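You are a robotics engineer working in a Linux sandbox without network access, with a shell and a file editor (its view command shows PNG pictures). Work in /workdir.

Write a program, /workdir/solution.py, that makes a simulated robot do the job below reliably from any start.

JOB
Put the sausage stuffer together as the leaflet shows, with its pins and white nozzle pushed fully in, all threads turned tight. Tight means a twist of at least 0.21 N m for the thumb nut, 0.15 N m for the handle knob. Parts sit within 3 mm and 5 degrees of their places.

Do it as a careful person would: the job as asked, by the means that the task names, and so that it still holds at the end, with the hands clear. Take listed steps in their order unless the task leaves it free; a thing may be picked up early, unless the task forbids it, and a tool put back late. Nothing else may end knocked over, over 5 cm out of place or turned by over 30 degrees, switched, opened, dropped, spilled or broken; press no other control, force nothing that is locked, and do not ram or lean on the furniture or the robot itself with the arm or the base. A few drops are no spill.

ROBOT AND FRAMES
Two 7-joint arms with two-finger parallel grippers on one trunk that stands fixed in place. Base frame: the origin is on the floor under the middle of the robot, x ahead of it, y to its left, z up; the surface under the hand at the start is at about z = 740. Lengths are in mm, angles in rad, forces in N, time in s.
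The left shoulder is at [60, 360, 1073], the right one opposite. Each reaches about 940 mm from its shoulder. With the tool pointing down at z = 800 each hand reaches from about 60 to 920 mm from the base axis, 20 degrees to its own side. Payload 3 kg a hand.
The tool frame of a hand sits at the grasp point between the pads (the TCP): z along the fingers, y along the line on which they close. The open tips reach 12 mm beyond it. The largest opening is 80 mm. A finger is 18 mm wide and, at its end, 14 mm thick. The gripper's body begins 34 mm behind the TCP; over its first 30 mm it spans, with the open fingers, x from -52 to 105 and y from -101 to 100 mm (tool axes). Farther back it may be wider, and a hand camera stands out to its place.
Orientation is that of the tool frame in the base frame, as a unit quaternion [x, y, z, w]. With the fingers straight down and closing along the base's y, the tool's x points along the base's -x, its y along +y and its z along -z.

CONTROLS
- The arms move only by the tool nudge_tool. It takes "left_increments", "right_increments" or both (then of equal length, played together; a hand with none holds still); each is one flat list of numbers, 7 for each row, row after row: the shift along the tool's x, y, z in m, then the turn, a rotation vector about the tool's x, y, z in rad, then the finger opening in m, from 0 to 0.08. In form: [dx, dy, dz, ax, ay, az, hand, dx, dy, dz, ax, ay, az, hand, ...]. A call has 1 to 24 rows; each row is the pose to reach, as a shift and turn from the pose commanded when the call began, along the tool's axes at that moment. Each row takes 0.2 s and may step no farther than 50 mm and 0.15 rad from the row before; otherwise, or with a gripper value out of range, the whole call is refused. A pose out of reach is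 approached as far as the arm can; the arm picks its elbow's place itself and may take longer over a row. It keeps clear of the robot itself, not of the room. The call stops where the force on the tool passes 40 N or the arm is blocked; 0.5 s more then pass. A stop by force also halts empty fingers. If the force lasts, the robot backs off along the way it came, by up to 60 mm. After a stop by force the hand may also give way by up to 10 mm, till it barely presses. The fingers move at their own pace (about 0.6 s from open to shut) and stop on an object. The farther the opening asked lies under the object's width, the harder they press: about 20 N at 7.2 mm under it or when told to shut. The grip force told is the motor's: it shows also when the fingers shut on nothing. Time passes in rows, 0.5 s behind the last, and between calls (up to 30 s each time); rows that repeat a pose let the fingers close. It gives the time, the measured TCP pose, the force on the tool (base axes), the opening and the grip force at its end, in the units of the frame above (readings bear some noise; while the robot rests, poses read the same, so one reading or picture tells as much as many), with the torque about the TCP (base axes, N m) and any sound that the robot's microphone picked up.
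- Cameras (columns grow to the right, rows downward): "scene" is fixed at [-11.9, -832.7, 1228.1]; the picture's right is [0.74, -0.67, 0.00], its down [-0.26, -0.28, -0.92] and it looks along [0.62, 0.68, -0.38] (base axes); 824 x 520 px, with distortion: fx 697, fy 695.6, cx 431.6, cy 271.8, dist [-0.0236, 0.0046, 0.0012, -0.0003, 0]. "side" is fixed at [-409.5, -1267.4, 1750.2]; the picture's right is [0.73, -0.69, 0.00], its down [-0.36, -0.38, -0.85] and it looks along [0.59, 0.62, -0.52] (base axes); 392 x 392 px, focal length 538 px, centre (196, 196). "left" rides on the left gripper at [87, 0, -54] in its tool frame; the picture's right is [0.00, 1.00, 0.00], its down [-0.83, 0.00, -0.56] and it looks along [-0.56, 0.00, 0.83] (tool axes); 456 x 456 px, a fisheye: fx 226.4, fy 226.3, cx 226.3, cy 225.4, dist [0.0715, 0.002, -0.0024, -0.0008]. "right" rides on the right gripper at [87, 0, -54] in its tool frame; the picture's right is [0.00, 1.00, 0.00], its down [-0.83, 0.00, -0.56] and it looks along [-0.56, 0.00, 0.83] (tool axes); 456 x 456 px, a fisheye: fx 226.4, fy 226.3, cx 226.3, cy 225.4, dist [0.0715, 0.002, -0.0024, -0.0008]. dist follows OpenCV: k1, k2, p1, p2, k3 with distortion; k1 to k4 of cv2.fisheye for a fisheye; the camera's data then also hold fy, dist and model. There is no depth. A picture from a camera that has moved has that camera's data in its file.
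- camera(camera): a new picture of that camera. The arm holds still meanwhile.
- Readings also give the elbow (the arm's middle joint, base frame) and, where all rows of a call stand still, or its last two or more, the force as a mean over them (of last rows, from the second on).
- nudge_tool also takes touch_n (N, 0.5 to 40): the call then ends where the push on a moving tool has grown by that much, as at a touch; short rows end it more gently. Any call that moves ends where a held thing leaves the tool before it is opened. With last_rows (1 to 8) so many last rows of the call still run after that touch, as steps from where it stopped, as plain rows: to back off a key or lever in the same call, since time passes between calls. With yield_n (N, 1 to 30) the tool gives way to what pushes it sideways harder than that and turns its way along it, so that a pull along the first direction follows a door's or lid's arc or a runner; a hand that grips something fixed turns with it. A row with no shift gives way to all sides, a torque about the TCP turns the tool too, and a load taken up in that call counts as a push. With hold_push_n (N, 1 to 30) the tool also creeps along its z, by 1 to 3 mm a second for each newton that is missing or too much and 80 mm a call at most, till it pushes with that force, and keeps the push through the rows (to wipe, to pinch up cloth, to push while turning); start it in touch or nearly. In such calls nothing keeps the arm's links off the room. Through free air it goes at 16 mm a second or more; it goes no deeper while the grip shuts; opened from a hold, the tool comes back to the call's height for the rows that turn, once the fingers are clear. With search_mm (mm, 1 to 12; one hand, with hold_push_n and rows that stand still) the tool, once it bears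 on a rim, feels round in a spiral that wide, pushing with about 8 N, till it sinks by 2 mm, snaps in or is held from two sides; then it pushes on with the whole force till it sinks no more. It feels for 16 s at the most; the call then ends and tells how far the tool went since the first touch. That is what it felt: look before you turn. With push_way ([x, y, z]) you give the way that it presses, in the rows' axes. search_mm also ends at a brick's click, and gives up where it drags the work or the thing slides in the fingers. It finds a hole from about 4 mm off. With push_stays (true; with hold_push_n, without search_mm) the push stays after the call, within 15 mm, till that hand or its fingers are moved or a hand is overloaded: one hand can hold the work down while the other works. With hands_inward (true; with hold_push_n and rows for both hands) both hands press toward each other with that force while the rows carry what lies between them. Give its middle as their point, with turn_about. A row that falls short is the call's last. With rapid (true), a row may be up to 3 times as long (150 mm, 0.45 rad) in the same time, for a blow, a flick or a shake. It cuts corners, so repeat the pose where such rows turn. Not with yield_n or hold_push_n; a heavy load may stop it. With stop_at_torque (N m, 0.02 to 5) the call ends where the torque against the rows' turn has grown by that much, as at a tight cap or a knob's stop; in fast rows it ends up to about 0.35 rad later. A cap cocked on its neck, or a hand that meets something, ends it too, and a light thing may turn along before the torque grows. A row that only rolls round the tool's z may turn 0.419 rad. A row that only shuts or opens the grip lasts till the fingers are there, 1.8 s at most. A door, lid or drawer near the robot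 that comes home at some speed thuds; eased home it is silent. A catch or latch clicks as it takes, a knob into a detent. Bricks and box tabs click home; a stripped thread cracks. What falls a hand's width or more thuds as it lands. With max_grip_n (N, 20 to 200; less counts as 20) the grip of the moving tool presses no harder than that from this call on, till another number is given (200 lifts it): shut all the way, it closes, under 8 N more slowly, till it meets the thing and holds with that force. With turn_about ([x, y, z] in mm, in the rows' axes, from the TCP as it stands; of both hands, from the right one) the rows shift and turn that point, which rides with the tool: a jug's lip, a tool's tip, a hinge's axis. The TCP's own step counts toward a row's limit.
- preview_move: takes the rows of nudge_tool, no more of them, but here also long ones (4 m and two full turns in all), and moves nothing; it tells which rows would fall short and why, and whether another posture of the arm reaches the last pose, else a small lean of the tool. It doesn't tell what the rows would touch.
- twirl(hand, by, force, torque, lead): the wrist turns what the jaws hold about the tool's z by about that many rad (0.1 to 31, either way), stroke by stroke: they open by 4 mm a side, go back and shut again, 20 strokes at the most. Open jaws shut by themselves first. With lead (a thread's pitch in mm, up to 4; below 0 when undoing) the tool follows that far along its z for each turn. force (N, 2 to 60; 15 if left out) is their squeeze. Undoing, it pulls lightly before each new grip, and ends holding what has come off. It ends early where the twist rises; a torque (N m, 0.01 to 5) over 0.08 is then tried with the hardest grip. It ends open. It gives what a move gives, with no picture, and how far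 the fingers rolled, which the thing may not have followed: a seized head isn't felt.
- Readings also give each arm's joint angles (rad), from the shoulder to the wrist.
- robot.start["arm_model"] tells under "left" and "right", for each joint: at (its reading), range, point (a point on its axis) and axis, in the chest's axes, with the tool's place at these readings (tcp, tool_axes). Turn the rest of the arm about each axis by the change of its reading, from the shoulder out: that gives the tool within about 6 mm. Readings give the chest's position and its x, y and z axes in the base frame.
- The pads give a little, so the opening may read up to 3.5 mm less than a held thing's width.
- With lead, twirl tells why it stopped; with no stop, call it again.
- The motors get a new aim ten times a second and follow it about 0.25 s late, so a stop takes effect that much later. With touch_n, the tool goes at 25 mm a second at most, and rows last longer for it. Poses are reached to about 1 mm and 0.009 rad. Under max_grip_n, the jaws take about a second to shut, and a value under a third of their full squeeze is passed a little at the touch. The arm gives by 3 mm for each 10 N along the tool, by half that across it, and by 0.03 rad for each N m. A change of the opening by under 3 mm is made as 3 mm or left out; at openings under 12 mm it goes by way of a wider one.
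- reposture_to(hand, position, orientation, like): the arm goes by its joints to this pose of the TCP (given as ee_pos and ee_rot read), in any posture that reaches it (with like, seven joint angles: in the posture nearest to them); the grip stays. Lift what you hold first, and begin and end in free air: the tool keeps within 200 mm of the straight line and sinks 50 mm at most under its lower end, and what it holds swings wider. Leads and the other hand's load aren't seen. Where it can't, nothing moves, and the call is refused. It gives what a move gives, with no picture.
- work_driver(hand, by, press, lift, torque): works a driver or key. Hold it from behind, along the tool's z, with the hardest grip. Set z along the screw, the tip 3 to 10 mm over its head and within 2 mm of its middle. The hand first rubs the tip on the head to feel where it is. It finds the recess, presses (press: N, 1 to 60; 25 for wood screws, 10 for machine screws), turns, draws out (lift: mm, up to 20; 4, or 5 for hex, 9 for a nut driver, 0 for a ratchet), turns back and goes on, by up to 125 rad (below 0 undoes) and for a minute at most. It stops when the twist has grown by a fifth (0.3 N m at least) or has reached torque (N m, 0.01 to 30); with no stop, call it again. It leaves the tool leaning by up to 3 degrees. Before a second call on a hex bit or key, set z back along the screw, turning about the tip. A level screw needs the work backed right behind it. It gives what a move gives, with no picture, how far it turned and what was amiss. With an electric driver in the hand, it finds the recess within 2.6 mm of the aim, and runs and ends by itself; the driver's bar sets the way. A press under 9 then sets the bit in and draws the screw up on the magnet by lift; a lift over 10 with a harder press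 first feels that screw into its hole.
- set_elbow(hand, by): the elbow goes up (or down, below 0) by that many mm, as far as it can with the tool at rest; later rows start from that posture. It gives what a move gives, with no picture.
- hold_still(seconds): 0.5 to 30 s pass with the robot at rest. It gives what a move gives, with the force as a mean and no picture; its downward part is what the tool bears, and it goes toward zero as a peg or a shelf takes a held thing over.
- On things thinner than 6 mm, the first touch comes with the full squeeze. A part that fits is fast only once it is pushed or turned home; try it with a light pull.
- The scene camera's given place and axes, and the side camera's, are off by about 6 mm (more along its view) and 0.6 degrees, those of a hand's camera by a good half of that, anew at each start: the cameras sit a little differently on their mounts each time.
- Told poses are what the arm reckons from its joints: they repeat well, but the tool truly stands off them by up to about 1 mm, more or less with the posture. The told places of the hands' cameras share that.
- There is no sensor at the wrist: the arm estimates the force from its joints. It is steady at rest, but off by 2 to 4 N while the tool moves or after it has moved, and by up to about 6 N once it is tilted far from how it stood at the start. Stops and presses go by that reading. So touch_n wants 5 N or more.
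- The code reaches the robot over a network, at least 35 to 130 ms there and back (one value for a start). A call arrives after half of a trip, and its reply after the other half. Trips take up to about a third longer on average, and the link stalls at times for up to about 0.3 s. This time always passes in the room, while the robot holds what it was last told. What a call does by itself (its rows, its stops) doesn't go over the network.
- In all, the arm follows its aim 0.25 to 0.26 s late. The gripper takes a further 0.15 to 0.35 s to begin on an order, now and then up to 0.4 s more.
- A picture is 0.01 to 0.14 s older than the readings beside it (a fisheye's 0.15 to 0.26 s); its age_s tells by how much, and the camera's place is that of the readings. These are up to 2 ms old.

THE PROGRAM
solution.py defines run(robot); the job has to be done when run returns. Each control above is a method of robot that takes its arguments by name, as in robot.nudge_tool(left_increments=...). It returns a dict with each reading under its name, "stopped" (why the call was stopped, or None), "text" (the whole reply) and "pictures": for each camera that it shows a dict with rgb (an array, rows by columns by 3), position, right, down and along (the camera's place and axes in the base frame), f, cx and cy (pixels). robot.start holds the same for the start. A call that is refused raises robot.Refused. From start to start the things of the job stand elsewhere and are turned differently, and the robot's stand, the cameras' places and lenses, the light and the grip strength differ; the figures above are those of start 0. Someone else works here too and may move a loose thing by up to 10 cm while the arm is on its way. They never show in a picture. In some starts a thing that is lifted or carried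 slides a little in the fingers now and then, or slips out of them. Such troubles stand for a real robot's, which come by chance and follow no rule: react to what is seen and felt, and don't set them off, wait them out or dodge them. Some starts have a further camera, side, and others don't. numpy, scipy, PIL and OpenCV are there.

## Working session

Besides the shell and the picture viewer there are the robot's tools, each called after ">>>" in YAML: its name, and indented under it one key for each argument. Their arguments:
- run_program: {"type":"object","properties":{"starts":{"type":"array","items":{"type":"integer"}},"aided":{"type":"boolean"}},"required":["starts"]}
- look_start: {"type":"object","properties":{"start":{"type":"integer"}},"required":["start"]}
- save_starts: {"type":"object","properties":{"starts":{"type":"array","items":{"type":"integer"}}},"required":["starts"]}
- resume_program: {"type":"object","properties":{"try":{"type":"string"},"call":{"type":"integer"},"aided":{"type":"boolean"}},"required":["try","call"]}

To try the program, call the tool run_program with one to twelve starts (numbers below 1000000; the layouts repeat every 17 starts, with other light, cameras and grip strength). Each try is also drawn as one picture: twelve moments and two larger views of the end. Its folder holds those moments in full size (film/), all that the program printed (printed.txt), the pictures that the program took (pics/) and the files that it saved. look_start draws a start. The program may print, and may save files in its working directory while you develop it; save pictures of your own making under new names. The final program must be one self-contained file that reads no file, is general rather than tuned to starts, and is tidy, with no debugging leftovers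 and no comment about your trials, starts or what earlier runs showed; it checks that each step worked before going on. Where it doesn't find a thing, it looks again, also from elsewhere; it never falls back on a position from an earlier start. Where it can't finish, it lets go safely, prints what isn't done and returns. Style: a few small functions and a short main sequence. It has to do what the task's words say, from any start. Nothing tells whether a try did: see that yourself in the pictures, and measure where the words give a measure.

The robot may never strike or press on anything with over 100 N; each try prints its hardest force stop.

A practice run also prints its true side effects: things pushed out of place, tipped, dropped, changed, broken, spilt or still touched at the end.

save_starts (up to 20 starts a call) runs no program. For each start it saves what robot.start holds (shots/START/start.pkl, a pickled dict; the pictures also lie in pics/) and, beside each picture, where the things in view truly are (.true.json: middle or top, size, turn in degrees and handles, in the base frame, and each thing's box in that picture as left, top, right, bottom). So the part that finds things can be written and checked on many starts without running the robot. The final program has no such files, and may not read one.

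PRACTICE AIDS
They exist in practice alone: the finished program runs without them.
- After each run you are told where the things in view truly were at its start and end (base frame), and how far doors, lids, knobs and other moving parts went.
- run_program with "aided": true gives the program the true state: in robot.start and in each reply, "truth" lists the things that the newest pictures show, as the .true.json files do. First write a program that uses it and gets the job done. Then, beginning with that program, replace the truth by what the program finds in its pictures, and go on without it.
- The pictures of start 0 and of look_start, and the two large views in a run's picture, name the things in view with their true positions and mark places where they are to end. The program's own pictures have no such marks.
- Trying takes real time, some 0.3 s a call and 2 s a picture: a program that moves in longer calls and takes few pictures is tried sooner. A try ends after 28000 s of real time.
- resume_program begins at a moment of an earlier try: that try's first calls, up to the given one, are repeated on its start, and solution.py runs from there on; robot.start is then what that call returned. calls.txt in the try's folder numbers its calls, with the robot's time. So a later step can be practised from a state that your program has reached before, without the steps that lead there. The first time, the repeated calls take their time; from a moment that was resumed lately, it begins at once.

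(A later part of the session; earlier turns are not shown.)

```bash
cd /workdir && cat src/f_plan.py
```

```text
# ---------------------------------------------------------------- planning

Hold = collections.namedtuple("Hold", "cost arm grip place tool")
Move = collections.namedtuple("Move", "cost part pick put seat")
Drag = collections.namedtuple("Drag", "cost thing arm tool opening shift slack")
Strokes = collections.namedtuple("Strokes", "cost arm tool sweep steady")
MIDDLE = np.array([560, 0, TABLE])  # where both hands reach
DETOUR = 100  # the cost of having to put a part down once more


def cheapest(options):
    return min((o for o in options if o and o[0] < np.inf), key=lambda o: o[0], default=None)


def discomfort(bench, arm, poses, opening, ignore=(), limit=np.inf):
    """The cost of going through these poses; infinite where the arm would not reach or would touch something."""
    cost = max(map(arm.effort, poses))
    for T in poses:
        room = bench.room(arm, T, opening, ignore, 20) if cost < limit else 0
        cost += (40 / room - 2) / len(poses) if room >= 3 else np.inf
    return cost


def lifting(T):
    return [shifted(T, UP * height) for height in (0, 25, 50)]


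def holds(bench, part, place, pairs, motion=lifting, leans=(0,)):
    """For each pair of an arm and a grip that can, the easiest way to go through a motion with the part at a place."""
    spins = [place @ pose(yaw=yaw) for yaw in range(0, 360, PERIODS.get(part.kind, 15))]
    for arm, grip in pairs:
        best = Hold(np.inf, arm, grip, None, None)
        options = [(P, P @ grip.tool @ pose(pitch=lean), lean) for P in spins for lean in leans if (P @ grip.tool)[2, 2] < -0.4]
        for P, T, lean in sorted(options, key=lambda option: abs(option[2]) + arm.effort(option[1])):
            cost = abs(lean) + discomfort(bench, arm, motion(T), grip.opening, [part], best.cost - abs(lean))
            best = Hold(cost, arm, grip, P, T) if cost < best.cost else best
        if best.cost < np.inf:
            yield best


def best_of(found, count):
    return sorted(found, key=lambda hold: hold.cost + hold.grip.cost)[:count]


def pairs_of(found):
    return {(hold.arm, hold.grip): hold for hold in found}


def pick_holds(bench, part, place=None):
    pairs = itertools.product(bench.arms, GRIPS[part.kind] + SPARE_GRIPS.get(part.kind, []))
    return holds(bench, part, part.pose if place is None else place, pairs)


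def seat_holds(bench, seat):
    place = bench.base.pose @ seat.place

    def motion(T):
        poses = [shifted(T, place[:3, 2] * left) for left in np.linspace(seat.short, seat.stroke + 12, 3)]
        return poses + [poses[0] @ pose(yaw=yaw) for yaw in (30, 60) if seat.torque]

    return holds(bench, Thing(seat.kind, place), place, itertools.product(bench.arms, GRIPS[seat.kind]), motion)


def push_hold(bench, seat):
    place = bench.base.pose @ seat.place
    found = holds(bench, bench.seated(seat) or Thing(seat.kind, place), place, itertools.product(bench.arms, PUSH_GRIPS[seat.kind]))
    return cheapest(hold._replace(cost=hold.cost + hold.grip.cost) for hold in found)


def strokes(bench, seat):
    """How a nut is turned, or the knob while the other hand steadies the handle."""
    base, grip, right, left = bench.base.pose, GRIPS[seat.kind][0], *bench.arms

    def option(arm, yaw, sweep, steady=None):
        T = base @ seat.place @ pose(UP * 3, yaw) @ grip.tool
        poses = [T @ pose(yaw=yaw) for yaw in np.linspace(0, sweep, 7)]
        cost = 90 / sweep + discomfort(bench, arm, poses, 40, [bench.seated(seat)])
        if steady:
            cost += discomfort(bench, steady[0], [steady[1], steady[1] @ pose(-45 * UP)], 44, bench.all("handle"))
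            cost += np.inf if norm(arm.forearm(T)[:, None] - steady[0].forearm(steady[1]), axis=2).min() < 160 else 0
        return Strokes(cost, arm, T, sweep, steady)

    if seat.kind == "nut":
        return cheapest(option(arm, yaw, sweep) for arm in bench.arms for yaw in np.arange(0, 360, 22.5) for sweep in (135, 90))
    return cheapest(option(arm, end + yaw, sweep, (other, base @ pose(yaw=end) @ tool_pose((43, 0, 219), 180, 67)))
                    for arm, other in ((right, left), (left, right)) for end in (0, 180)
                    for yaw, sweep in ((45, 90), (45, 45), (22.5, 45), (0, 45)))


def is_open(bench, seat):
    """Whether the hands can do all that this seat needs."""
    return any(seat_holds(bench, seat)) and (seat.kind != "pin" or push_hold(bench, seat)) and (not seat.torque or strokes(bench, seat))


def stages(bench, base_pose):
    """Each seat that is still empty, with the bench as it will be at its turn, less the loose parts."""
    base, placed = Thing("base", base_pose), []
    for seat in SEATS:
        if not bench.seated(seat):
            yield seat, bench.with_things([base, *placed, *bench.all("holder"), *bench.all("leaflet")])
        placed.append(Thing(seat.kind, seat.place, base))


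def stage_of(bench, part):
    return next(stage for stage in stages(bench, bench.base.pose) if stage[0].kind == part.kind)


def direct(bench, part, seat):
    puts = pairs_of(seat_holds(bench, seat))
    return cheapest(Move(pick.cost + pick.grip.cost + puts[key].cost, part, pick, puts[key], seat)
                    for key, pick in pairs_of(holds(bench, part, part.pose, puts)).items())


def free_spots(bench, part, away):
    """Places on the table that are clear of other things, and well away from some points; the best first."""
    reach = part.model.half.min()
    spots = np.array(list(itertools.product(np.arange(bench.edge + reach + 20, 800, 25), range(-600, 360, 25), [TABLE + 10])))
    gaps = [t.model.distance(apply(inv(t.pose), spots)) - (30 if t.model.half[2] > 40 else 0) for t in bench.things if t is not part]
    gaps = np.min(gaps + [norm(spots[:, :2] - point[:2], axis=1) - 190 for point in away], 0) - reach
    merit = np.where(gaps > 18, np.minimum(gaps, 90) - 0.1 * norm(spots - MIDDLE, axis=1), -np.inf)
    while merit.max() > -np.inf:
        spot = spots[merit.argmax()]
        merit[norm(spots - spot, axis=1) < 55] = -np.inf
        yield spot * [1, 1, 0]


def gap_round(bench, thing, place, most):
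    """How near the thing would come to others at this place."""
    return min(t.model.gap(thing.model, inv(t.pose) @ place, most) for t in bench.things if not t.rides(thing) and t is not thing.on)


def lies_free(bench, part, place):
    return apply(place, part.model.cloud)[:, 0].min() > bench.edge and gap_round(bench, part, place, 18) >= 18


def transfer(bench, part, away=(), held=None):
    """A move of the part to a place on the table from which it can go to its seat, or that is a step towards that."""
    seat, later = stage_of(bench, part)
    goals, ways = pairs_of(seat_holds(later, seat)), rests(part.kind)
    picks = pairs_of([held] if held else best_of(pick_holds(bench, part), 12))
    now = int(np.argmin([abs(T[2, 2] - part.pose[2, 2]) for T in ways]))
    both = later.with_things(later.things + bench.loose())

    def move_to(place, rank):
        leans = (0, 13, -13, 26, -26) if held else (0,) if rank == now else (0, 13)
        puts = pairs_of(holds(bench, part, place, picks, lambda T: lifting(shifted(T, UP * (3 if held else 0))), leans))
        move = cheapest(Move(put.cost + put.grip.cost + picks[key].cost, part, picks[key], put, None) for key, put in puts.items())
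        onward = (hold.cost + hold.grip.cost + goals[hold.arm, hold.grip].cost for hold in holds(both, part, place, goals))
        return move and move._replace(cost=move.cost + min(onward, default=DETOUR * (1 + rank) + norm(place[:3, 3] - MIDDLE) / 10))

    moves = []
    for spot in itertools.islice(free_spots(bench, part, away), 60 * bool(picks)):
        places = [(shifted(T, spot), rank) for rank, rest in enumerate(ways[:now + 1]) for T in turnings(part.kind, rest, 30)]
        moves.append(cheapest(move_to(place, rank) for place, rank in places if lies_free(bench, part, place)))
        if sum(move.cost < 40 for move in moves if move) >= 3:
            break
    return cheapest(moves)


def drag(bench, thing, contact, shift, slack, tilts=(0,), ignore=()):
    """The easiest way for closed fingers to come down at the contact, take up the slack and push the thing by the shift."""
    def option(arm, T):
        cost = discomfort(bench, arm, lifting(T), 0, ignore)
        cost += discomfort(bench, arm, [shifted(T, k * (shift + slack * unit(shift))) for k in (0.5, 1)], 0, [thing], 50 - cost)
        return Drag(cost, thing, arm, T, 0, shift, slack)

    return cheapest(option(arm, tool_pose(contact + UP * abs(tilt) / 10, heading(shift) + yaw, tilt))
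                    for arm in bench.arms for yaw in range(0, 360, 15) for tilt in tilts)


def slide(bench, part, hold, shift):
    """The move that slides a part by the shift in this hold."""
    poses = [shifted(hold.tool, shift / 2), *lifting(shifted(hold.tool, shift))]
    cost = hold.cost + hold.grip.cost + discomfort(bench, hold.arm, poses, hold.grip.opening, [part])
    return Drag(cost, part, hold.arm, hold.tool, hold.grip.opening, shift, 0)


def drag_free(bench, part, depth):
    """The first of so many drags that take a low part to where a hand can grip it."""
    later, others = stage_of(bench, part)[1], [t for t in bench.things if t is not part]
    middle, is_low = apply(part.pose, part.model.middle), apply(part.pose, part.model.cloud)[:, 2].max() < TABLE + 45
    pinches = best_of(holds(bench, part, part.pose, itertools.product(bench.arms, SLIDE_GRIPS.get(part.kind, []))), 6)

    def option(way, length):
        places = [shifted(part.pose, k * length * way) for k in (0.3, 0.6, 0.8, 1)]
        if min(gap_round(bench, part, P, 6) for P in places) >= 6 and (depth > 1 or all(any(pick_holds(later, part, P)) for P in places[2:])):
            behind = next(k for k in range(200) if part.model.distance(apply(inv(part.pose), [middle - k * way]))[0] > 28)
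            contact, moved = [*(middle - behind * way)[:2], TABLE + 15], Thing(part.kind, places[-1])
            move = (cheapest(slide(bench, part, hold, length * way) for hold in pinches)
                    or drag(bench, part, contact, length * way, 15, (0, 15, 28, -16, -28)))
            return move and (depth == 1 or drag_free(bench.with_things(others + [moved]), moved, depth - 1)) and move

    for length in (35, 55, 80, 110, 145) if part.on is None and is_low else ():
        move = cheapest(option(pose(yaw=heading(part.pose[:, 0]) + yaw)[:3, 0], length) for yaw in range(0, 360, 18))
        if move:
            return move


def in_the_way(bench, point, possible):
    """The loose part near a point that keeps something from being possible."""
    near = sorted(bench.loose(), key=lambda t: t.model.distance(apply(inv(t.pose), [point + UP * 60]))[0])[:6]
    for count in range(len(near)):
        for blocker in near[count:]:
            if possible(bench.with_things([t for t in bench.things if t is not blocker and t not in near[:count]])):
                return blocker


def put_aside(bench, part, away, depth=3):
    """A move that takes the part away from these points, or that makes it possible to pick it."""
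    if part and depth:
        return transfer(bench, part, away) or put_aside(
            bench, in_the_way(bench, part.pose[:3, 3], lambda fewer: part in fewer.things and any(pick_holds(fewer, part))),
            [*away, part.pose[:3, 3]], depth - 1) or drag_free(bench, part, 1) or drag_free(bench, part, 2)


def base_move(bench):
    """If some seat is out of reach: a move that clears the base's way, or the drag by its ring to a better place."""
    base = bench.base
    fixed = bench.with_things([t for t in bench.things if t not in bench.loose()])
    for shift in sorted(map(np.array, itertools.product(range(-270, 91, 30), range(-210, 211, 30), [0])), key=norm):
        path = [shifted(base.pose, k * shift) for k in np.linspace(0.25, 1, 4)]
        if shift.any() and (path[-1][0, 3] < bench.edge + 75 or min(gap_round(fixed, base, P, 12) for P in path) < 12):
            continue
        if all(is_open(later, seat) for seat, later in stages(bench, path[-1])):
            if not shift.any():
                return None
            contact = base.pose[:3, 3] + 24 * unit(shift) + UP * 29.5
            dragging = functools.partial(drag, thing=base, contact=contact, shift=shift, slack=7, ignore=[base])
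            blocker = next((t for t in bench.loose() if min(t.model.gap(base.model, inv(t.pose) @ P, 20) for P in path) < 20), None)
            blocker = blocker or not dragging(bench) and in_the_way(bench, contact, dragging)
            move = put_aside(bench, blocker, [P[:3, 3] for P in path]) if blocker else dragging(bench)
            if move:
                return move


def early_move(bench):
    """A move that rescues a part which the growing stuffer would hem in."""
    for part in bench.loose():
        if not any(pick_holds(stage_of(bench, part)[1], part)):
            move = put_aside(bench, part, [bench.base.pose[:3, 3]])
            if move:
                return move


def hand_over(bench, part):
    """The part's transfer; where the room for a good one is lacking, a move that makes such room."""
    def is_good(move):
        return move and move.cost < DETOUR

    move = transfer(bench, part)
    if move and not is_good(move):
        blocker = in_the_way(bench, MIDDLE, lambda fewer: part in fewer.things and is_good(transfer(fewer, part)))
        return put_aside(bench, blocker, [MIDDLE]) or move
    return move


def seat_move(bench, seat):
    """The move that fills the seat, or one that prepares for that."""
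    parts, middle = [t for t in bench.loose() if t.kind == seat.kind], bench.base.pose[:3, 3]
    if not is_open(bench, seat):
        place = (bench.base.pose @ seat.place)[:3, 3]
        return put_aside(bench, in_the_way(bench, place, lambda fewer: is_open(fewer, seat)), [middle, place])
    return (cheapest(direct(bench, part, seat) for part in parts) or cheapest(hand_over(bench, part) for part in parts)
            or cheapest(put_aside(bench, part, [middle]) for part in parts))


def next_move(bench, seat):
    move = base_move(bench) or early_move(bench) or seat_move(bench, seat)
    if not move:
        raise Trouble("no way to bring the %s to its place" % seat.kind)
    return move
```

```bash
cd /workdir && cat src/g_survey.py src/i_main.py
```

```text
# ---------------------------------------------------------------- keeping track of the things

LOOKOUTS = {"right": [(520, -500), (520, -190), (760, -190), (740, -480)], "left": [(520, 310), (520, 50), (740, 60), (760, 310)]}
OUTLOOKS = [pose(), pose((-80, -30, 0), 50), pose((40, -100, 0), -50)]
# How far off things may be: the base from near by, a part in its socket, a part that was just let go, and parts in the hand.
NEAR, PLAY, LET_GO = (4, 4, 0.7, 0.08, 0.08, 2), (1, 1, 0, 0, 0, 1), (1.5, 1.5, 3, 1, 1, 2)
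HELD = {None: (2, 0.7, 2, 0.5, 2, 0.3), "barrel": (3, 0.7, 2, 1, 2, 5), **dict.fromkeys(("pin", "nut", "knob"), (1, 0.5, 1, 0.1, 0.2, 0.1))}
CLOSING_IN = (8, 5, 3, 2, 1.5, 1.2)


def shows(views, thing, things):
    """Whether the thing is to be seen where it is thought to be."""
    share, count = agreement(views, thing, things)
    return count > 15 and (share > (0.5 if thing.kind == "column" else 0.65) or share > 0.38 and colouring(views, thing, things)[0] > 0.15)


def tour(bench, outlook):
    """Pictures from high above the whole table."""
    views = []
    for arm in bench.arms:
        bench.turn_to(arm, 80)
        for spot in LOOKOUTS[arm.side]:
            arm.move(arm.within_reach(pose((*spot, TABLE + 335)) @ outlook @ tool_pose((0, 0, 0), 0, -10)), step=40)
            views.append(bench.look(arm))
        if arm.wood is None:
            arm.wood = table_tint(views[-4:])
            find_pads(views[-4:])
            fit(views[-4:], {}, [], (4, 2.5, 1.5), [arm])
    return views


def search(bench, thing, views, lost, thorough):
    """Looks for a lost thing all over the table, in its usual rest or in any."""
    known, before = [t for t in bench.things if not any(t.rides(other) for other in lost if other is not thing)], (thing.place, thing.on)
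    find(thing, views, known, rests(thing.kind)[:None if thorough else 1])
    turn_right(views, thing, known)
    if thing is bench.base:
        fit(views, {thing: FLAT}, known, (4, 2.5, 1.5, 1.2), bench.arms)
    if shows(views, thing, known):
        return True
    thing.place, thing.on = before
    return False


def survey(bench):
    """Finds out where everything is, and looks again from elsewhere while something is missing."""
    views, lost = [], [t for t in bench.things if t.on is None or t is bench.handled]
    for outlook in OUTLOOKS:
        views += tour(bench, outlook)
        for thing in lost:
            fit(views, {thing: PLAY if thing.on else FLAT}, bench.things)
        lost = [t for t in lost if not shows(views, t, bench.things)]
        for thing in list(lost):
            if search(bench, thing, views, lost, thing is bench.handled or len(views) > 8):
                lost.remove(thing)
        if not lost:
            fit(views, {t: FLAT for t in bench.things if t.on is None and t.kind != "leaflet"}, bench.things, (2, 1.5, 1.2), bench.arms)
            bench.edge = bench.edge or min(apply(t.pose, t.model.cloud)[:, 0].min() for t in bench.things)
            return
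    raise Trouble("cannot find the " + ", ".join(t.kind for t in lost))


def check_neighbours(bench, view):
    for thing in bench.things:
        if thing.on is None and thing.kind in GRIPS and norm((thing.pose - view.tool)[:2, 3]) < 200:
            colour, in_sight = colouring([view], thing, bench.things)
            if in_sight > 0.8 and colour < 0.08 and agreement([view], thing, bench.things, 3)[0] < 0.5:
                raise Trouble("the %s is no longer where it was" % thing.kind)


def turn_right(views, thing, things):
    """Tells the front from the back of a thing whose ends are much alike."""
    if thing.on is None and thing.kind in LOOKALIKES:
        try_places(thing, [thing.place @ T for T in LOOKALIKES[thing.kind]], views, things, 1.5)
        fit(views, {thing: FLAT}, things)


def locate(bench, view, thing, from_above):
    """Takes a closer measure of a thing that stands on the table or on the holder."""
    fit([view], {thing.on or thing: FLAT}, bench.things, CLOSING_IN)
    if thing.on:
        fit([view], {thing: PLAY}, bench.things, (2, 1.5, 1.2))
    if from_above:
        turn_right([view], thing, bench.things)
    if not shows([view], thing, bench.things):
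        raise Trouble("the %s is no longer where it was" % thing.kind)
    check_neighbours(bench, view)


def locate_held(bench, view, part):
    """Finds out how the part sits in the fingers, where it may have slid or swung."""
    def fitted(place):
        part.place = place
        fit([view], {part: HELD.get(part.kind, HELD[None])}, bench.things, CLOSING_IN[1:])
        return agreement([view], part, bench.things)[0]

    share = fitted(part.gripped)
    drops = [pose(-view.tool[2, :3] * [depth, 0, depth]) for depth in range(-3, 30)]
    swings = [pose((x, 0, z), pitch=turn) for x, z, turn in itertools.product(range(-9, 10, 3), range(-3, 19, 3), range(-24, 25, 4))]
    for slides, within, margin in ((drops, 1.5, 0.06), (swings if share < 0.5 else [], 3, 0.15)):
        before = part.place
        try_places(part, [before] + [T @ before for T in slides], [view], bench.things, within)
        if part.place is not before and fitted(part.place) > share + margin:
            share, part.gripped = agreement([view], part, bench.things)[0], part.place
        else:
            part.place = before
    if part.on.width < 5 and not shows([view], part, bench.things):
        raise Trouble("the %s is not in the hand" % part.kind)


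def locate_stuffer(bench, view, hosts, reaches=CLOSING_IN, least=0.62):
    """Takes a closer measure of the base and of some parts on it, as far as the view shows them well."""
    base, before = bench.base, {t: t.place for t in hosts}
    things = [t for t in bench.things if t.kind != "white nozzle" or t.on is not base or t in hosts]
    frame = [base] + [t for t in bench.all("column") if t.on is base]
    in_sight = sum(agreement([view], t, things)[1] for t in frame) > 120
    base.place = pose((*base.place[:2, 3], TABLE), heading(base.place[:, 0])) if in_sight else base.place
    fit([view], {base: NEAR, **hosts} if in_sight else hosts, things, reaches)
    for host in hosts:
        if agreement([view], host, things)[0] < least:
            host.place = before[host]
    shares, counts = np.array([agreement([view], t, things) for t in frame]).T
    if in_sight and shares @ counts < 0.3 * counts.sum():
        raise Trouble("the base is no longer where it was")


def misplacement(bench, view, part):
    """How far a part on the base is seen to be off its ideal place, along its own axes."""
    locate_stuffer(bench, view, {part: LET_GO}, CLOSING_IN[1:], 0)
    if agreement([view], part, bench.things)[0] < 0.35:
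        raise Trouble("the %s is not in its place" % part.kind)
    off = untwist(inv(part.ideal) @ part.place)
    part.place = part.ideal @ twist(off * [1, 1, 1, 0, 0, 1])
    return off[:3]


# ---------------------------------------------------------------- the job

def fill(bench, seat):
    """Does one step of the leaflet, with whatever has to be moved for it first."""
    for _ in range(12):
        if bench.seated(seat):
            break
        move = next_move(bench, seat)
        if isinstance(move, Drag):
            shove(bench, move)
        elif take(bench, move.part, move.pick):
            install(bench, move.part, move.put, seat) if move.seat else put_down(bench, move.part, move.put)
    else:
        raise Trouble("no way to bring the %s to its place" % seat.kind)
    if seat.short > 5:
        (tighten if seat.torque else push_home)(bench, seat)


def assemble(bench, undone):
    let_go(bench)
    survey(bench)
    while undone:
        fill(bench, undone[0])
        undone.pop(0)
    push_home(bench, next(seat for seat in SEATS if seat.kind == "white nozzle"))
    let_go(bench)


def attempt(work, *arguments):
    try:
        work(*arguments)
        return True
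    except Exception as trouble:
        print("Setback:", trouble)
        return False


def run(robot):
    bench, undone = Bench(robot), list(SEATS)
    if any(attempt(assemble, bench, undone) for _ in range(12)):
        print("The stuffer is put together.")
    else:
        attempt(let_go, bench)
        print("Not done:", ", ".join(seat.kind for seat in undone) or "the last check of the white nozzle")
```

```bash
cd /workdir && cat src/h_work.py; cat devtail.py
```

```text
# ---------------------------------------------------------------- handling the parts

TWIST_DOUBT = 0.18  # N m by which the reading of a twist may be too high
PECKS = [(0, 0), (0, 0), *(pose(yaw=yaw)[:2, 0] * radius for radius in (0.9, 1.8) for yaw in (0, 180, 90, 270, 45, 225, 135, 315))]


def take(bench, part, hold):
    """Picks a part up. Returns False if the closer look calls for another plan."""
    arm, grip = hold.arm, hold.grip
    bench.turn_to(arm, grip.opening)
    bench.handled = part
    part.put(hold.place, part.on)
    goal = hold.tool
    for from_above in (True, False):
        locate(bench, bench.look_from_above(arm, goal, 150) if from_above else bench.look_from(arm, lifting(goal)[-1]), part, from_above)
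        goal = part.pose @ grip.tool
        if min(bench.room(arm, T, grip.opening, [part]) for T in lifting(goal)) < 0 or arm.strain(goal) > 1.03:
            return False
    arm.move(shifted(goal, 30 * UP))
    if arm.feel(goal, UP, 8) > 3:
        raise Trouble("the fingers came down on something at the " + part.kind)
    arm.jaws(0)
    if abs(arm.width - grip.width) > 4:
        raise Trouble("the fingers missed the " + part.kind)
    part.gripped = pose((inv(arm.pose) @ goal)[:3, 3] * [1, 0, 1]) @ inv(grip.tool)
    part.place, part.on = part.gripped, arm
    arm.move(shifted(arm.pose, 50 * UP), step=12)
    return True


def put_down(bench, part, hold):
    arm, lean = hold.arm, inv(hold.place @ hold.grip.tool) @ hold.tool

    def hovering(height):
        return shifted(hold.place, height * UP) @ inv(part.place) @ lean

    view = bench.look_from(arm, hovering(50))
    locate_held(bench, view, part)
    check_neighbours(bench, view)
    arm.move(hovering(20))
    if arm.feel(hovering(-2), UP, 6) > 12:
        raise Trouble("the %s came down on something" % part.kind)
    part.put(hold.place)
    arm.jaws(hold.grip.opening)
    arm.move(shifted(arm.pose, 50 * UP))


def host_of(bench, seat):
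    hosts = [t for t in bench.all(seat.host) if t.on is bench.base]
    return {t: PLAY for t in sorted(hosts, key=lambda t: norm((t.place - seat.place)[:2, 3]))[:1]}


def seat_frame(bench, seat):
    """The base's pose, corrected by how far the seat's host is off."""
    offs = [untwist(host.place @ inv(host.ideal)) * [1, 1, 0, 0, 0, 1] for host in host_of(bench, seat)]
    return bench.base.pose @ twist(sum(offs, np.zeros(6)))


def tool_for(bench, part, seat, left, aside=(0, 0)):
    """The pose of the hand that leaves the part so far from home."""
    return seat_frame(bench, seat) @ part.ideal @ pose((*aside, left)) @ inv(part.place)


def measure(bench, view, part, seat, reaches=CLOSING_IN[2:]):
    locate_held(bench, view, part)
    locate_stuffer(bench, view, host_of(bench, seat), reaches)


def line_up(bench, part, seat):
    """Brings the part before its seat, with looks that show both. What goes over the rod hides it, unless held aside."""
    arm = part.on
    measure(bench, bench.look_from_above(arm, tool_for(bench, part, seat, seat.stroke + 12), 60), part, seat, CLOSING_IN)
    if seat.host == "plunger":
        sides = [tool_for(bench, part, seat, seat.stroke + 20) @ pose((0, y, 0)) for y in (-55, 55)]
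        measure(bench, bench.look_from(arm, min(sides, key=lambda T: discomfort(bench, arm, [T], 0))), part, seat, CLOSING_IN)
    for left in (12, 5):
        home = tool_for(bench, part, seat, seat.short)
        if bench.room(arm, home, 0, [part]) < -2 or arm.strain(home) > 1.05:
            raise Trouble("the %s has slid too far in the fingers" % part.kind)
        measure(bench, bench.look_from(arm, tool_for(bench, part, seat, seat.stroke + left)), part, seat)


def push_in(bench, part, seat):
    """Slides the part into its seat. Where it sticks: another look, and tries round about."""
    arm, left, way = part.on, seat.stroke + 2, (bench.base.pose @ seat.place)[:3, 2]
    for count, aside in enumerate(PECKS):
        arm.settle(tool_for(bench, part, seat, left + 3, aside), 0.25)
        left = seat.short - 3 + arm.feel(tool_for(bench, part, seat, seat.short - 3, aside), way)
        if left > seat.short + 2.5 and count % 2 == 0:
            measure(bench, bench.look(arm), part, seat)
            left = (inv(bench.base.pose @ part.ideal) @ part.pose)[2, 3]
        if left <= seat.short + 2.5:
            return True
        arm.move(shifted(arm.pose, 3 * way))
    return False


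def install(bench, part, hold, seat):
    arm, part.ideal, way = hold.arm, inv(bench.base.pose) @ hold.place, hold.place[:3, 2]
    line_up(bench, part, seat)
    legs = [seat._replace(short=33), seat._replace(host=None, stroke=28)] if seat.kind == "bar" else [seat]
    if not all(push_in(bench, part, leg) for leg in legs):
        arm.move(tool_for(bench, part, seat, seat.stroke + 10), step=10)
        raise Trouble("the %s does not go in" % part.kind)
    place = inv(bench.base.pose) @ part.pose
    if seat.torque:
        arm.move(arm.pose @ pose(UP * PITCH / 6, 60))
    part.place, part.on = part.ideal @ pose((inv(part.ideal) @ place)[:3, 3]), bench.base
    arm.jaws(hold.grip.opening)
    arm.move(shifted(arm.pose, 35 * way if seat.kind == "pin" else 45 * UP))
    if misplacement(bench, bench.look(arm), part)[2] > seat.short + 4:
        raise Trouble("the %s is not in its place" % part.kind)


def push_home(bench, seat):
    """Grips a pin or the nozzle again and pushes it in, till it is seen to be home."""
    part, hold = bench.seated(seat), push_hold(bench, seat)
    if not hold:
        raise Trouble("no hand gets at the " + seat.kind)
    arm, planned = hold.arm, inv(bench.base.pose) @ hold.tool
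    bench.turn_to(arm, hold.grip.opening)
    for _ in range(3):
        way = (bench.base.pose @ seat.place)[:3, 2]
        misplacement(bench, bench.look_from(arm, shifted(bench.base.pose @ planned, 10 * way + 40 * UP)), part)
        left, goal = (inv(seat_frame(bench, seat) @ part.ideal) @ part.pose)[2, 3], seat_frame(bench, seat) @ planned
        if left < 0.9:
            return
        arm.move(shifted(goal, left * way + 25 * UP))
        if arm.feel(shifted(goal, left * way), UP, 8) > 3:
            raise Trouble("the fingers came down on something at the " + part.kind)
        arm.jaws(0)
        part.place = part.ideal @ pose(UP * max(arm.feel(shifted(goal, -3 * way), way) - 3, 0))
        arm.jaws(hold.grip.opening)
        arm.move(shifted(arm.pose, 25 * UP))
    raise Trouble("the %s does not go home" % seat.kind)


def holds_twist(arm, start, sweep, torque):
    """Grips again where the twirl stopped and turns on in small steps. Tells whether the twist came up to the torque,
    or the part stayed behind and forced the jaws apart, twice."""
    angle = (heading((inv(start) @ arm.pose)[:, 0]) + 10) % 45 - 10
    arm.move(start @ pose(yaw=angle))
    arm.jaws(0)
    snug, proofs = arm.width, 0
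    for angle in np.arange(angle + 5, sweep + 12, 5):
        arm.move(start @ pose(yaw=angle))
        snug, proofs = min(snug, arm.width), proofs + (arm.twist > torque or arm.width > snug + 0.5)
        if proofs == 2:
            break
    arm.jaws(40)
    return proofs == 2


def tighten(bench, seat):
    """Screws a nut or the knob down, stroke by stroke, and proves that it is tight."""
    part, plan = bench.seated(seat), strokes(bench, seat)
    if not plan:
        raise Trouble("no hand gets at the " + seat.kind)
    arm, planned = plan.arm, inv(bench.base.pose)
    bench.turn_to(arm, 44)
    locate_stuffer(bench, bench.look_from(arm, shifted(plan.tool, 45 * UP)), host_of(bench, seat))
    start = seat_frame(bench, seat) @ planned @ plan.tool
    if plan.steady:
        steady(bench, plan.steady[0], seat_frame(bench, seat) @ planned @ plan.steady[1])
    arm.feel(start, UP, 8)
    idle = []
    for _ in range(int(14 * 360 / plan.sweep)):
        idle.append(arm.twist)
        reply = arm.read(bench.robot.twirl(hand=arm.side, by=np.radians(plan.sweep), force=60, torque=seat.torque, lead=PITCH))
        arm.opening = 40
        if "twist" in (reply["stopped"] or "") and holds_twist(arm, start, plan.sweep, np.mean(idle) + seat.torque + TWIST_DOUBT):
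            break
        arm.move(start)
    else:
        raise Trouble("the %s does not get tight" % seat.kind)
    arm.move(shifted(arm.pose, 45 * UP))
    if plan.steady:
        plan.steady[0].jaws(44)
        plan.steady[0].move(plan.steady[0].pose @ pose(-45 * UP))
    part.place = part.ideal
    if misplacement(bench, bench.look(arm), part)[2] > 3:
        raise Trouble("the %s is tight before it is down" % seat.kind)


def steady(bench, arm, goal):
    """Takes hold of the handle, so that the plunger does not turn with the knob."""
    arm.opening = 44
    bench.travel(arm, goal @ pose(-45 * UP))
    if arm.feel(goal, -goal[:3, 2], 8) > 4:
        raise Trouble("the fingers did not get round the handle")
    arm.jaws(0)


def shove(bench, move):
    """Drags a thing over the table, before the closed fingers or between them."""
    arm, thing, planned, way = move.arm, move.thing, inv(move.thing.pose), unit(move.shift)
    bench.turn_to(arm, 50)
    locate(bench, bench.look_from_above(arm, move.tool, 150), thing, True)
    goal = shifted(move.tool, (thing.pose @ planned @ move.tool - move.tool)[:3, 3] * [1, 1, 0])
    arm.jaws(move.opening)
    bench.travel(arm, shifted(goal, 50 * UP))
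    if arm.feel(goal, UP, 8) > 4:
        raise Trouble("the fingers came down on something at the " + thing.kind)
    arm.jaws(0)
    arm.move(shifted(goal, move.shift + move.slack * way), step=10)
    thing.put(shifted(thing.pose, move.shift))
    arm.jaws(move.opening)
    arm.move(shifted(arm.pose, -5 * way))
    arm.move(shifted(arm.pose, 50 * UP))
    survey(bench)


def set_aside(bench, part):
    """Puts a held part down on the table, or at worst on whatever is under it."""
    arm = part.on
    move = transfer(bench, part, held=Hold(0, arm, Grip(inv(part.place), arm.width), None, None))
    if move:
        return put_down(bench, part, move.put)
    arm.feel(shifted(arm.pose, (TABLE - arm.pose[2, 3]) * UP), UP)
    part.put(part.pose)


def let_go(bench):
    """Puts down what a hand still holds, and parks the arms."""
    for arm in bench.arms:
        for part in bench.load(arm):
            arm.jaws(0)
            if arm.width > 5 or shows([bench.look(arm)], part, bench.things):
                set_aside(bench, part)
            else:
                part.put(pose())
        if arm.opening == 0 and arm.width > 2:
            arm.jaws(min(arm.width + 15, 80))
        if arm.pose[2, 3] < TABLE + 300:
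            arm.follow(arm.pose @ pose(-40 * UP), step=20)
    for arm in bench.arms:
        bench.park(arm)
# development wrapper: logs, overlays, resume
import pickle,time,traceback,os
exec(open('/workdir/layouts.py').read())
exec('def overlay'+open('/workdir/dev.py').read().split('def overlay')[1].split("exec(open")[0])
np.set_printoptions(precision=1,suppress=True,linewidth=250,floatmode='fixed')
LOG=open('log.txt','w'); ST={'n':0,'truth':[],'t0':time.time(),'clock':0}
def log(*a): print(ST['n'],*a,file=LOG,flush=True)
def xyz(T): return np.r_[T[:3,3],np.degrees(untwist(T)[3:])]
class Counting:
    def __init__(s,r): s.r=r; s.start=r.start; s.Refused=r.Refused
    def __getattr__(s,k):
        f=getattr(s.r,k)
        def g(**kw):
            ST['c']=ST.get('c',0)+1
            if ST['c']>globals().get('MAXCALLS',2000) or time.time()-ST.setdefault('t1',time.time())>globals().get('MAXT',6000): log('WATCHDOG'); raise SystemExit
            r=f(**kw); ST['n']+=1; ST['clock']=r.get('clock',ST['clock'])
            if r.get('left_elbow') is not None and r['left_elbow'][1]>ST.get('el',400): ST['el']=r['left_elbow'][1]+10; log('   ELBOW',r['left_elbow'],r['left_ee_pos'])
            if r.get('truth'): ST['truth']=r['truth']
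            L=[l for l in r['text'].split('\n') if l and not any(l.startswith(p) for p in('left_','right_','chest','clock','truth'))]
            t=' | '.join(L)
            if k=='twirl':
                if r['stopped']: log('   twirl',r['stopped'][:90])
            elif (r.get('stopped') and 'as much as was asked' not in t) or any(w in t for w in('sound','heard','short','reach','thud')): log('   !!',k,t[:260])
            return r
        return g
def true_err(t):
    c=apply(t.pose,t.model.middle); o=[u for u in ST['truth'] if NAMES.get(u['name'])==t.kind]
    if not o: return ''
    u=min(o,key=lambda u:norm(c-u['centre'])); return 'true-est %s yaw %s tilt %s'%(np.round(u['centre']-c),u['yaw'],u['tilt'])
def snap(b,v,show,name): cv2.imwrite(f"o{ST['n']:04d}_{name.replace(' ','_')}.jpg",overlay(v,show,b.things,size=640,full=True))
def q(b,V,t): a=agreement(V,t,b.things); return 'agr %.2f/%d col %.2f'%(*a,colouring(V,t,b.things)[0])
def wrap_(name,after=None,before=None):
    f=globals()[name]
    def g(*a,**k):
        x=before(*a,**k) if before else None; r=None
        try: r=f(*a,**k); return r
        finally:
            if after:
                try: after(x,r,*a,**k)
                except Exception as e: log('   (log error)',name,repr(e))
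    globals()[name]=g
def _nm(x,m,b,seat):
    if isinstance(m,Drag): log('PLAN drag',m.thing.kind,m.arm.side,m.shift[:2],'cost %.0f'%m.cost)
    elif m: log('PLAN',m.part.kind,'SEAT' if m.seat else 'to %s'%m.put.place[:2,3].round(),m.pick.arm.side,'from',m.part.pose[:2,3].round(),'grip',(GRIPS[m.part.kind]+SPARE_GRIPS.get(m.part.kind,[])).index(m.pick.grip),'cost %.0f'%m.cost,'t %.0f/%.0f'%(ST['clock'],time.time()-ST['t0']))
wrap_('next_move',_nm)
wrap_('locate',lambda p,r,b,v,t,hi:(log('  locate',t.kind,xyz(inv(p)@t.pose)[[0,1,2,5]],q(b,[v],t),true_err(t)),snap(b,v,[u for u in b.things if u.rides(t)],'loc'+t.kind)),lambda b,v,t,hi:(save(b,v,'l'),t.pose)[1])
wrap_('locate_held',lambda p,r,b,v,t:(log('  held'+(' SLID %s'%xyz(t.gripped@inv(p)) if t.gripped is not p else ''),xyz(t.place@inv(t.gripped)),q(b,[v],t),true_err(t)),snap(b,v,[t],'held'+t.kind)),lambda b,v,t:(setattr(t,'place',t.gripped),save(b,v,'h'),t.gripped)[2])
def _ls(p,r,b,v,loose,*a):
    G=[t for t in b.things if t.rides(b.base)]; s,c=np.array([agreement([v],t,b.things) for t in G]).T
    log('  stuffer',xyz(inv(p)@b.base.pose)[[0,1,2,5]],'agr %.2f/%d'%(s@c/max(c.sum(),1),c.sum()),*['%s %s %s'%(t.kind,xyz(inv(t.ideal)@t.place),q(b,[v],t)) for t in loose])
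    snap(b,v,G+b.load(v.arm),'stuffer')
wrap_('locate_stuffer',_ls,lambda b,*a:b.base.pose)
def rel_truth(b,kinds):
    B=[u for u in ST['truth'] if u['name']=='stuffer base']
    if not B: return
    P=pose((*B[0]['centre'][:2],740),B[0]['yaw'])@pose((0,4,0))
    log('  TRUE',*['%s %s y%d t%d z%s;'%(NAMES[u['name']],apply(inv(P),u['centre']),wrap(u['yaw']-B[0]['yaw']),u['tilt'],u['foot_top_z'][0]-740) for u in ST['truth'] if NAMES.get(u['name']) in kinds and norm(apply(inv(P),u['centre'])[:2])<135])
wrap_('misplacement',lambda x,r,b,v,t:rel_truth(b,{t.kind,'barrel'} if t.kind in('white nozzle','plunger') else {t.kind}),lambda b,v,t:save(b,v,'m'))
def _survey(x,r,b):
    log('SURVEY done t %.0f/%.0f'%(ST['clock'],time.time()-ST['t0']),*[np.r_[a.mount[:3],np.degrees(a.mount[3:])] for a in b.arms])
    pickle.dump([dict(side=v.arm.side,tool=v.tool,opening=v.opening,pic=v.lens,tag='survey') for v in ST['tour']],open(f"views{ST['n']}.pkl",'wb')); save(b)
def _tour(x,r,b,d): ST['tour']=ST['tour']+r
wrap_('tour',_tour)
wrap_('survey',_survey,lambda b:ST.update(tour=[]))
wrap_('search',lambda p,r,b,t,V,lost,th:(not r or th or b.edge) and log('  search',t.kind,r,xyz(t.pose),q(b,V,t)))
wrap_('take',lambda x,r,b,t,h:log('  take',r,'width',h.arm.width))
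wrap_('holds_twist',lambda x,r,a,s,sw,tq:log('  twist',r,'need %.2f'%tq,ST['tq']),lambda *a:ST.update(tq=[]))
_mv=Arm.move
def mv(s,*a,**k): _mv(s,*a,**k); ST.get('tq',[]).append((round(float(s.twist),2),s.width))
Arm.move=mv
_feel=Arm.feel
def feel(s,goal,way,force=7):
    r=_feel(s,goal,way,force); log('  feel left %.1f'%r,'touch' if s.reply['stopped'] else 'free','F',np.array(s.reply[s.side+'_force'])); return r
Arm.feel=feel
_unw=Arm.unwind
def unw(s): log('  unwind',s.side); _unw(s)
Arm.unwind=unw
def save(b,v=None,name='s'):
    idx=lambda o: None if o is None else (o.side if isinstance(o,Arm) else b.things.index(o))
    pickle.dump(dict(**({'view':dict(side=v.arm.side,tool=v.tool,opening=v.opening,pic=v.lens),'truth':ST['truth']} if v else {}),n=ST['n'],k=ST.get('k',0),edge=b.edge,model=b.robot.start['arm_model'],things=[(t.kind,t.place,idx(t.on),t.ideal) for t in b.things],arms=[(a.mount,a.opening) for a in b.arms],wood=[a.wood for a in b.arms]),open(f"{name}{ST['n']}.pkl",'wb'))
def restore(b,s):
    b.things=[Thing(k,p) for k,p,_,_ in s['things']]; b.edge=s['edge']
    for t,(_,_,o,i) in zip(b.things,s['things']): t.ideal=i; t.on=None if o is None else (b.things[o] if isinstance(o,int) else b.arms[o=='left'])
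    for a,(m,o),w in zip(b.arms,s['arms'],s.get('wood') or pickle.load(open(os.path.dirname(RESUME)+'/wood.pkl','rb'))): a.mount,a.opening,a.wood=m,o,w
_fill=fill
def fill(b,seat):
    k=[s is seat for s in SEATS].index(True)
    if k<ST.get('skip',0): return
    ST['k']=k; log('STEP',k,seat.kind); save(b)
    if k>=globals().get('STOP',99): raise SystemExit
    _fill(b,seat)
_print=print
def print(*a,**k):
    _print(*a,**k)
    if 'file' not in k:
        import sys
        if sys.exc_info()[0] not in (None,Trouble): log(traceback.format_exc()[-700:])
        log('>>>',*a); ST['sb']=ST.get('sb',0)+1
        if ST['sb']>globals().get('MAXSB',4): raise SystemExit
_run=run
def run(robot):
    global let_go,survey
    R=Counting(robot)
    R.start.setdefault('arm_model',pickle.load(open('/workdir/shots/0/start.pkl','rb'))['arm_model'])
    if globals().get('RESUME'):
        s=pickle.load(open(RESUME,'rb')); ST['n']=s['n']; ST['skip']=s['k']; R.start.setdefault('arm_model',s['model'])
        init=Bench.__init__
        def new(b,r): init(b,r); restore(b,s)
        Bench.__init__=new; lg,sv=let_go,survey
        def first(b): global let_go,survey; let_go,survey=lg,sv
        let_go,survey=(lambda b:None),first
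    try: globals().get('experiment',_run)(R)
    except SystemExit: log('EXIT')
    except Exception: log(traceback.format_exc()); _print('CRASH',traceback.format_exc()[-300:])
    import resource; log('END t %.0f/%.0f cpu %.0f mem %d'%(ST['clock'],time.time()-ST['t0'],time.process_time(),resource.getrusage(0).ru_maxrss/1000))
```

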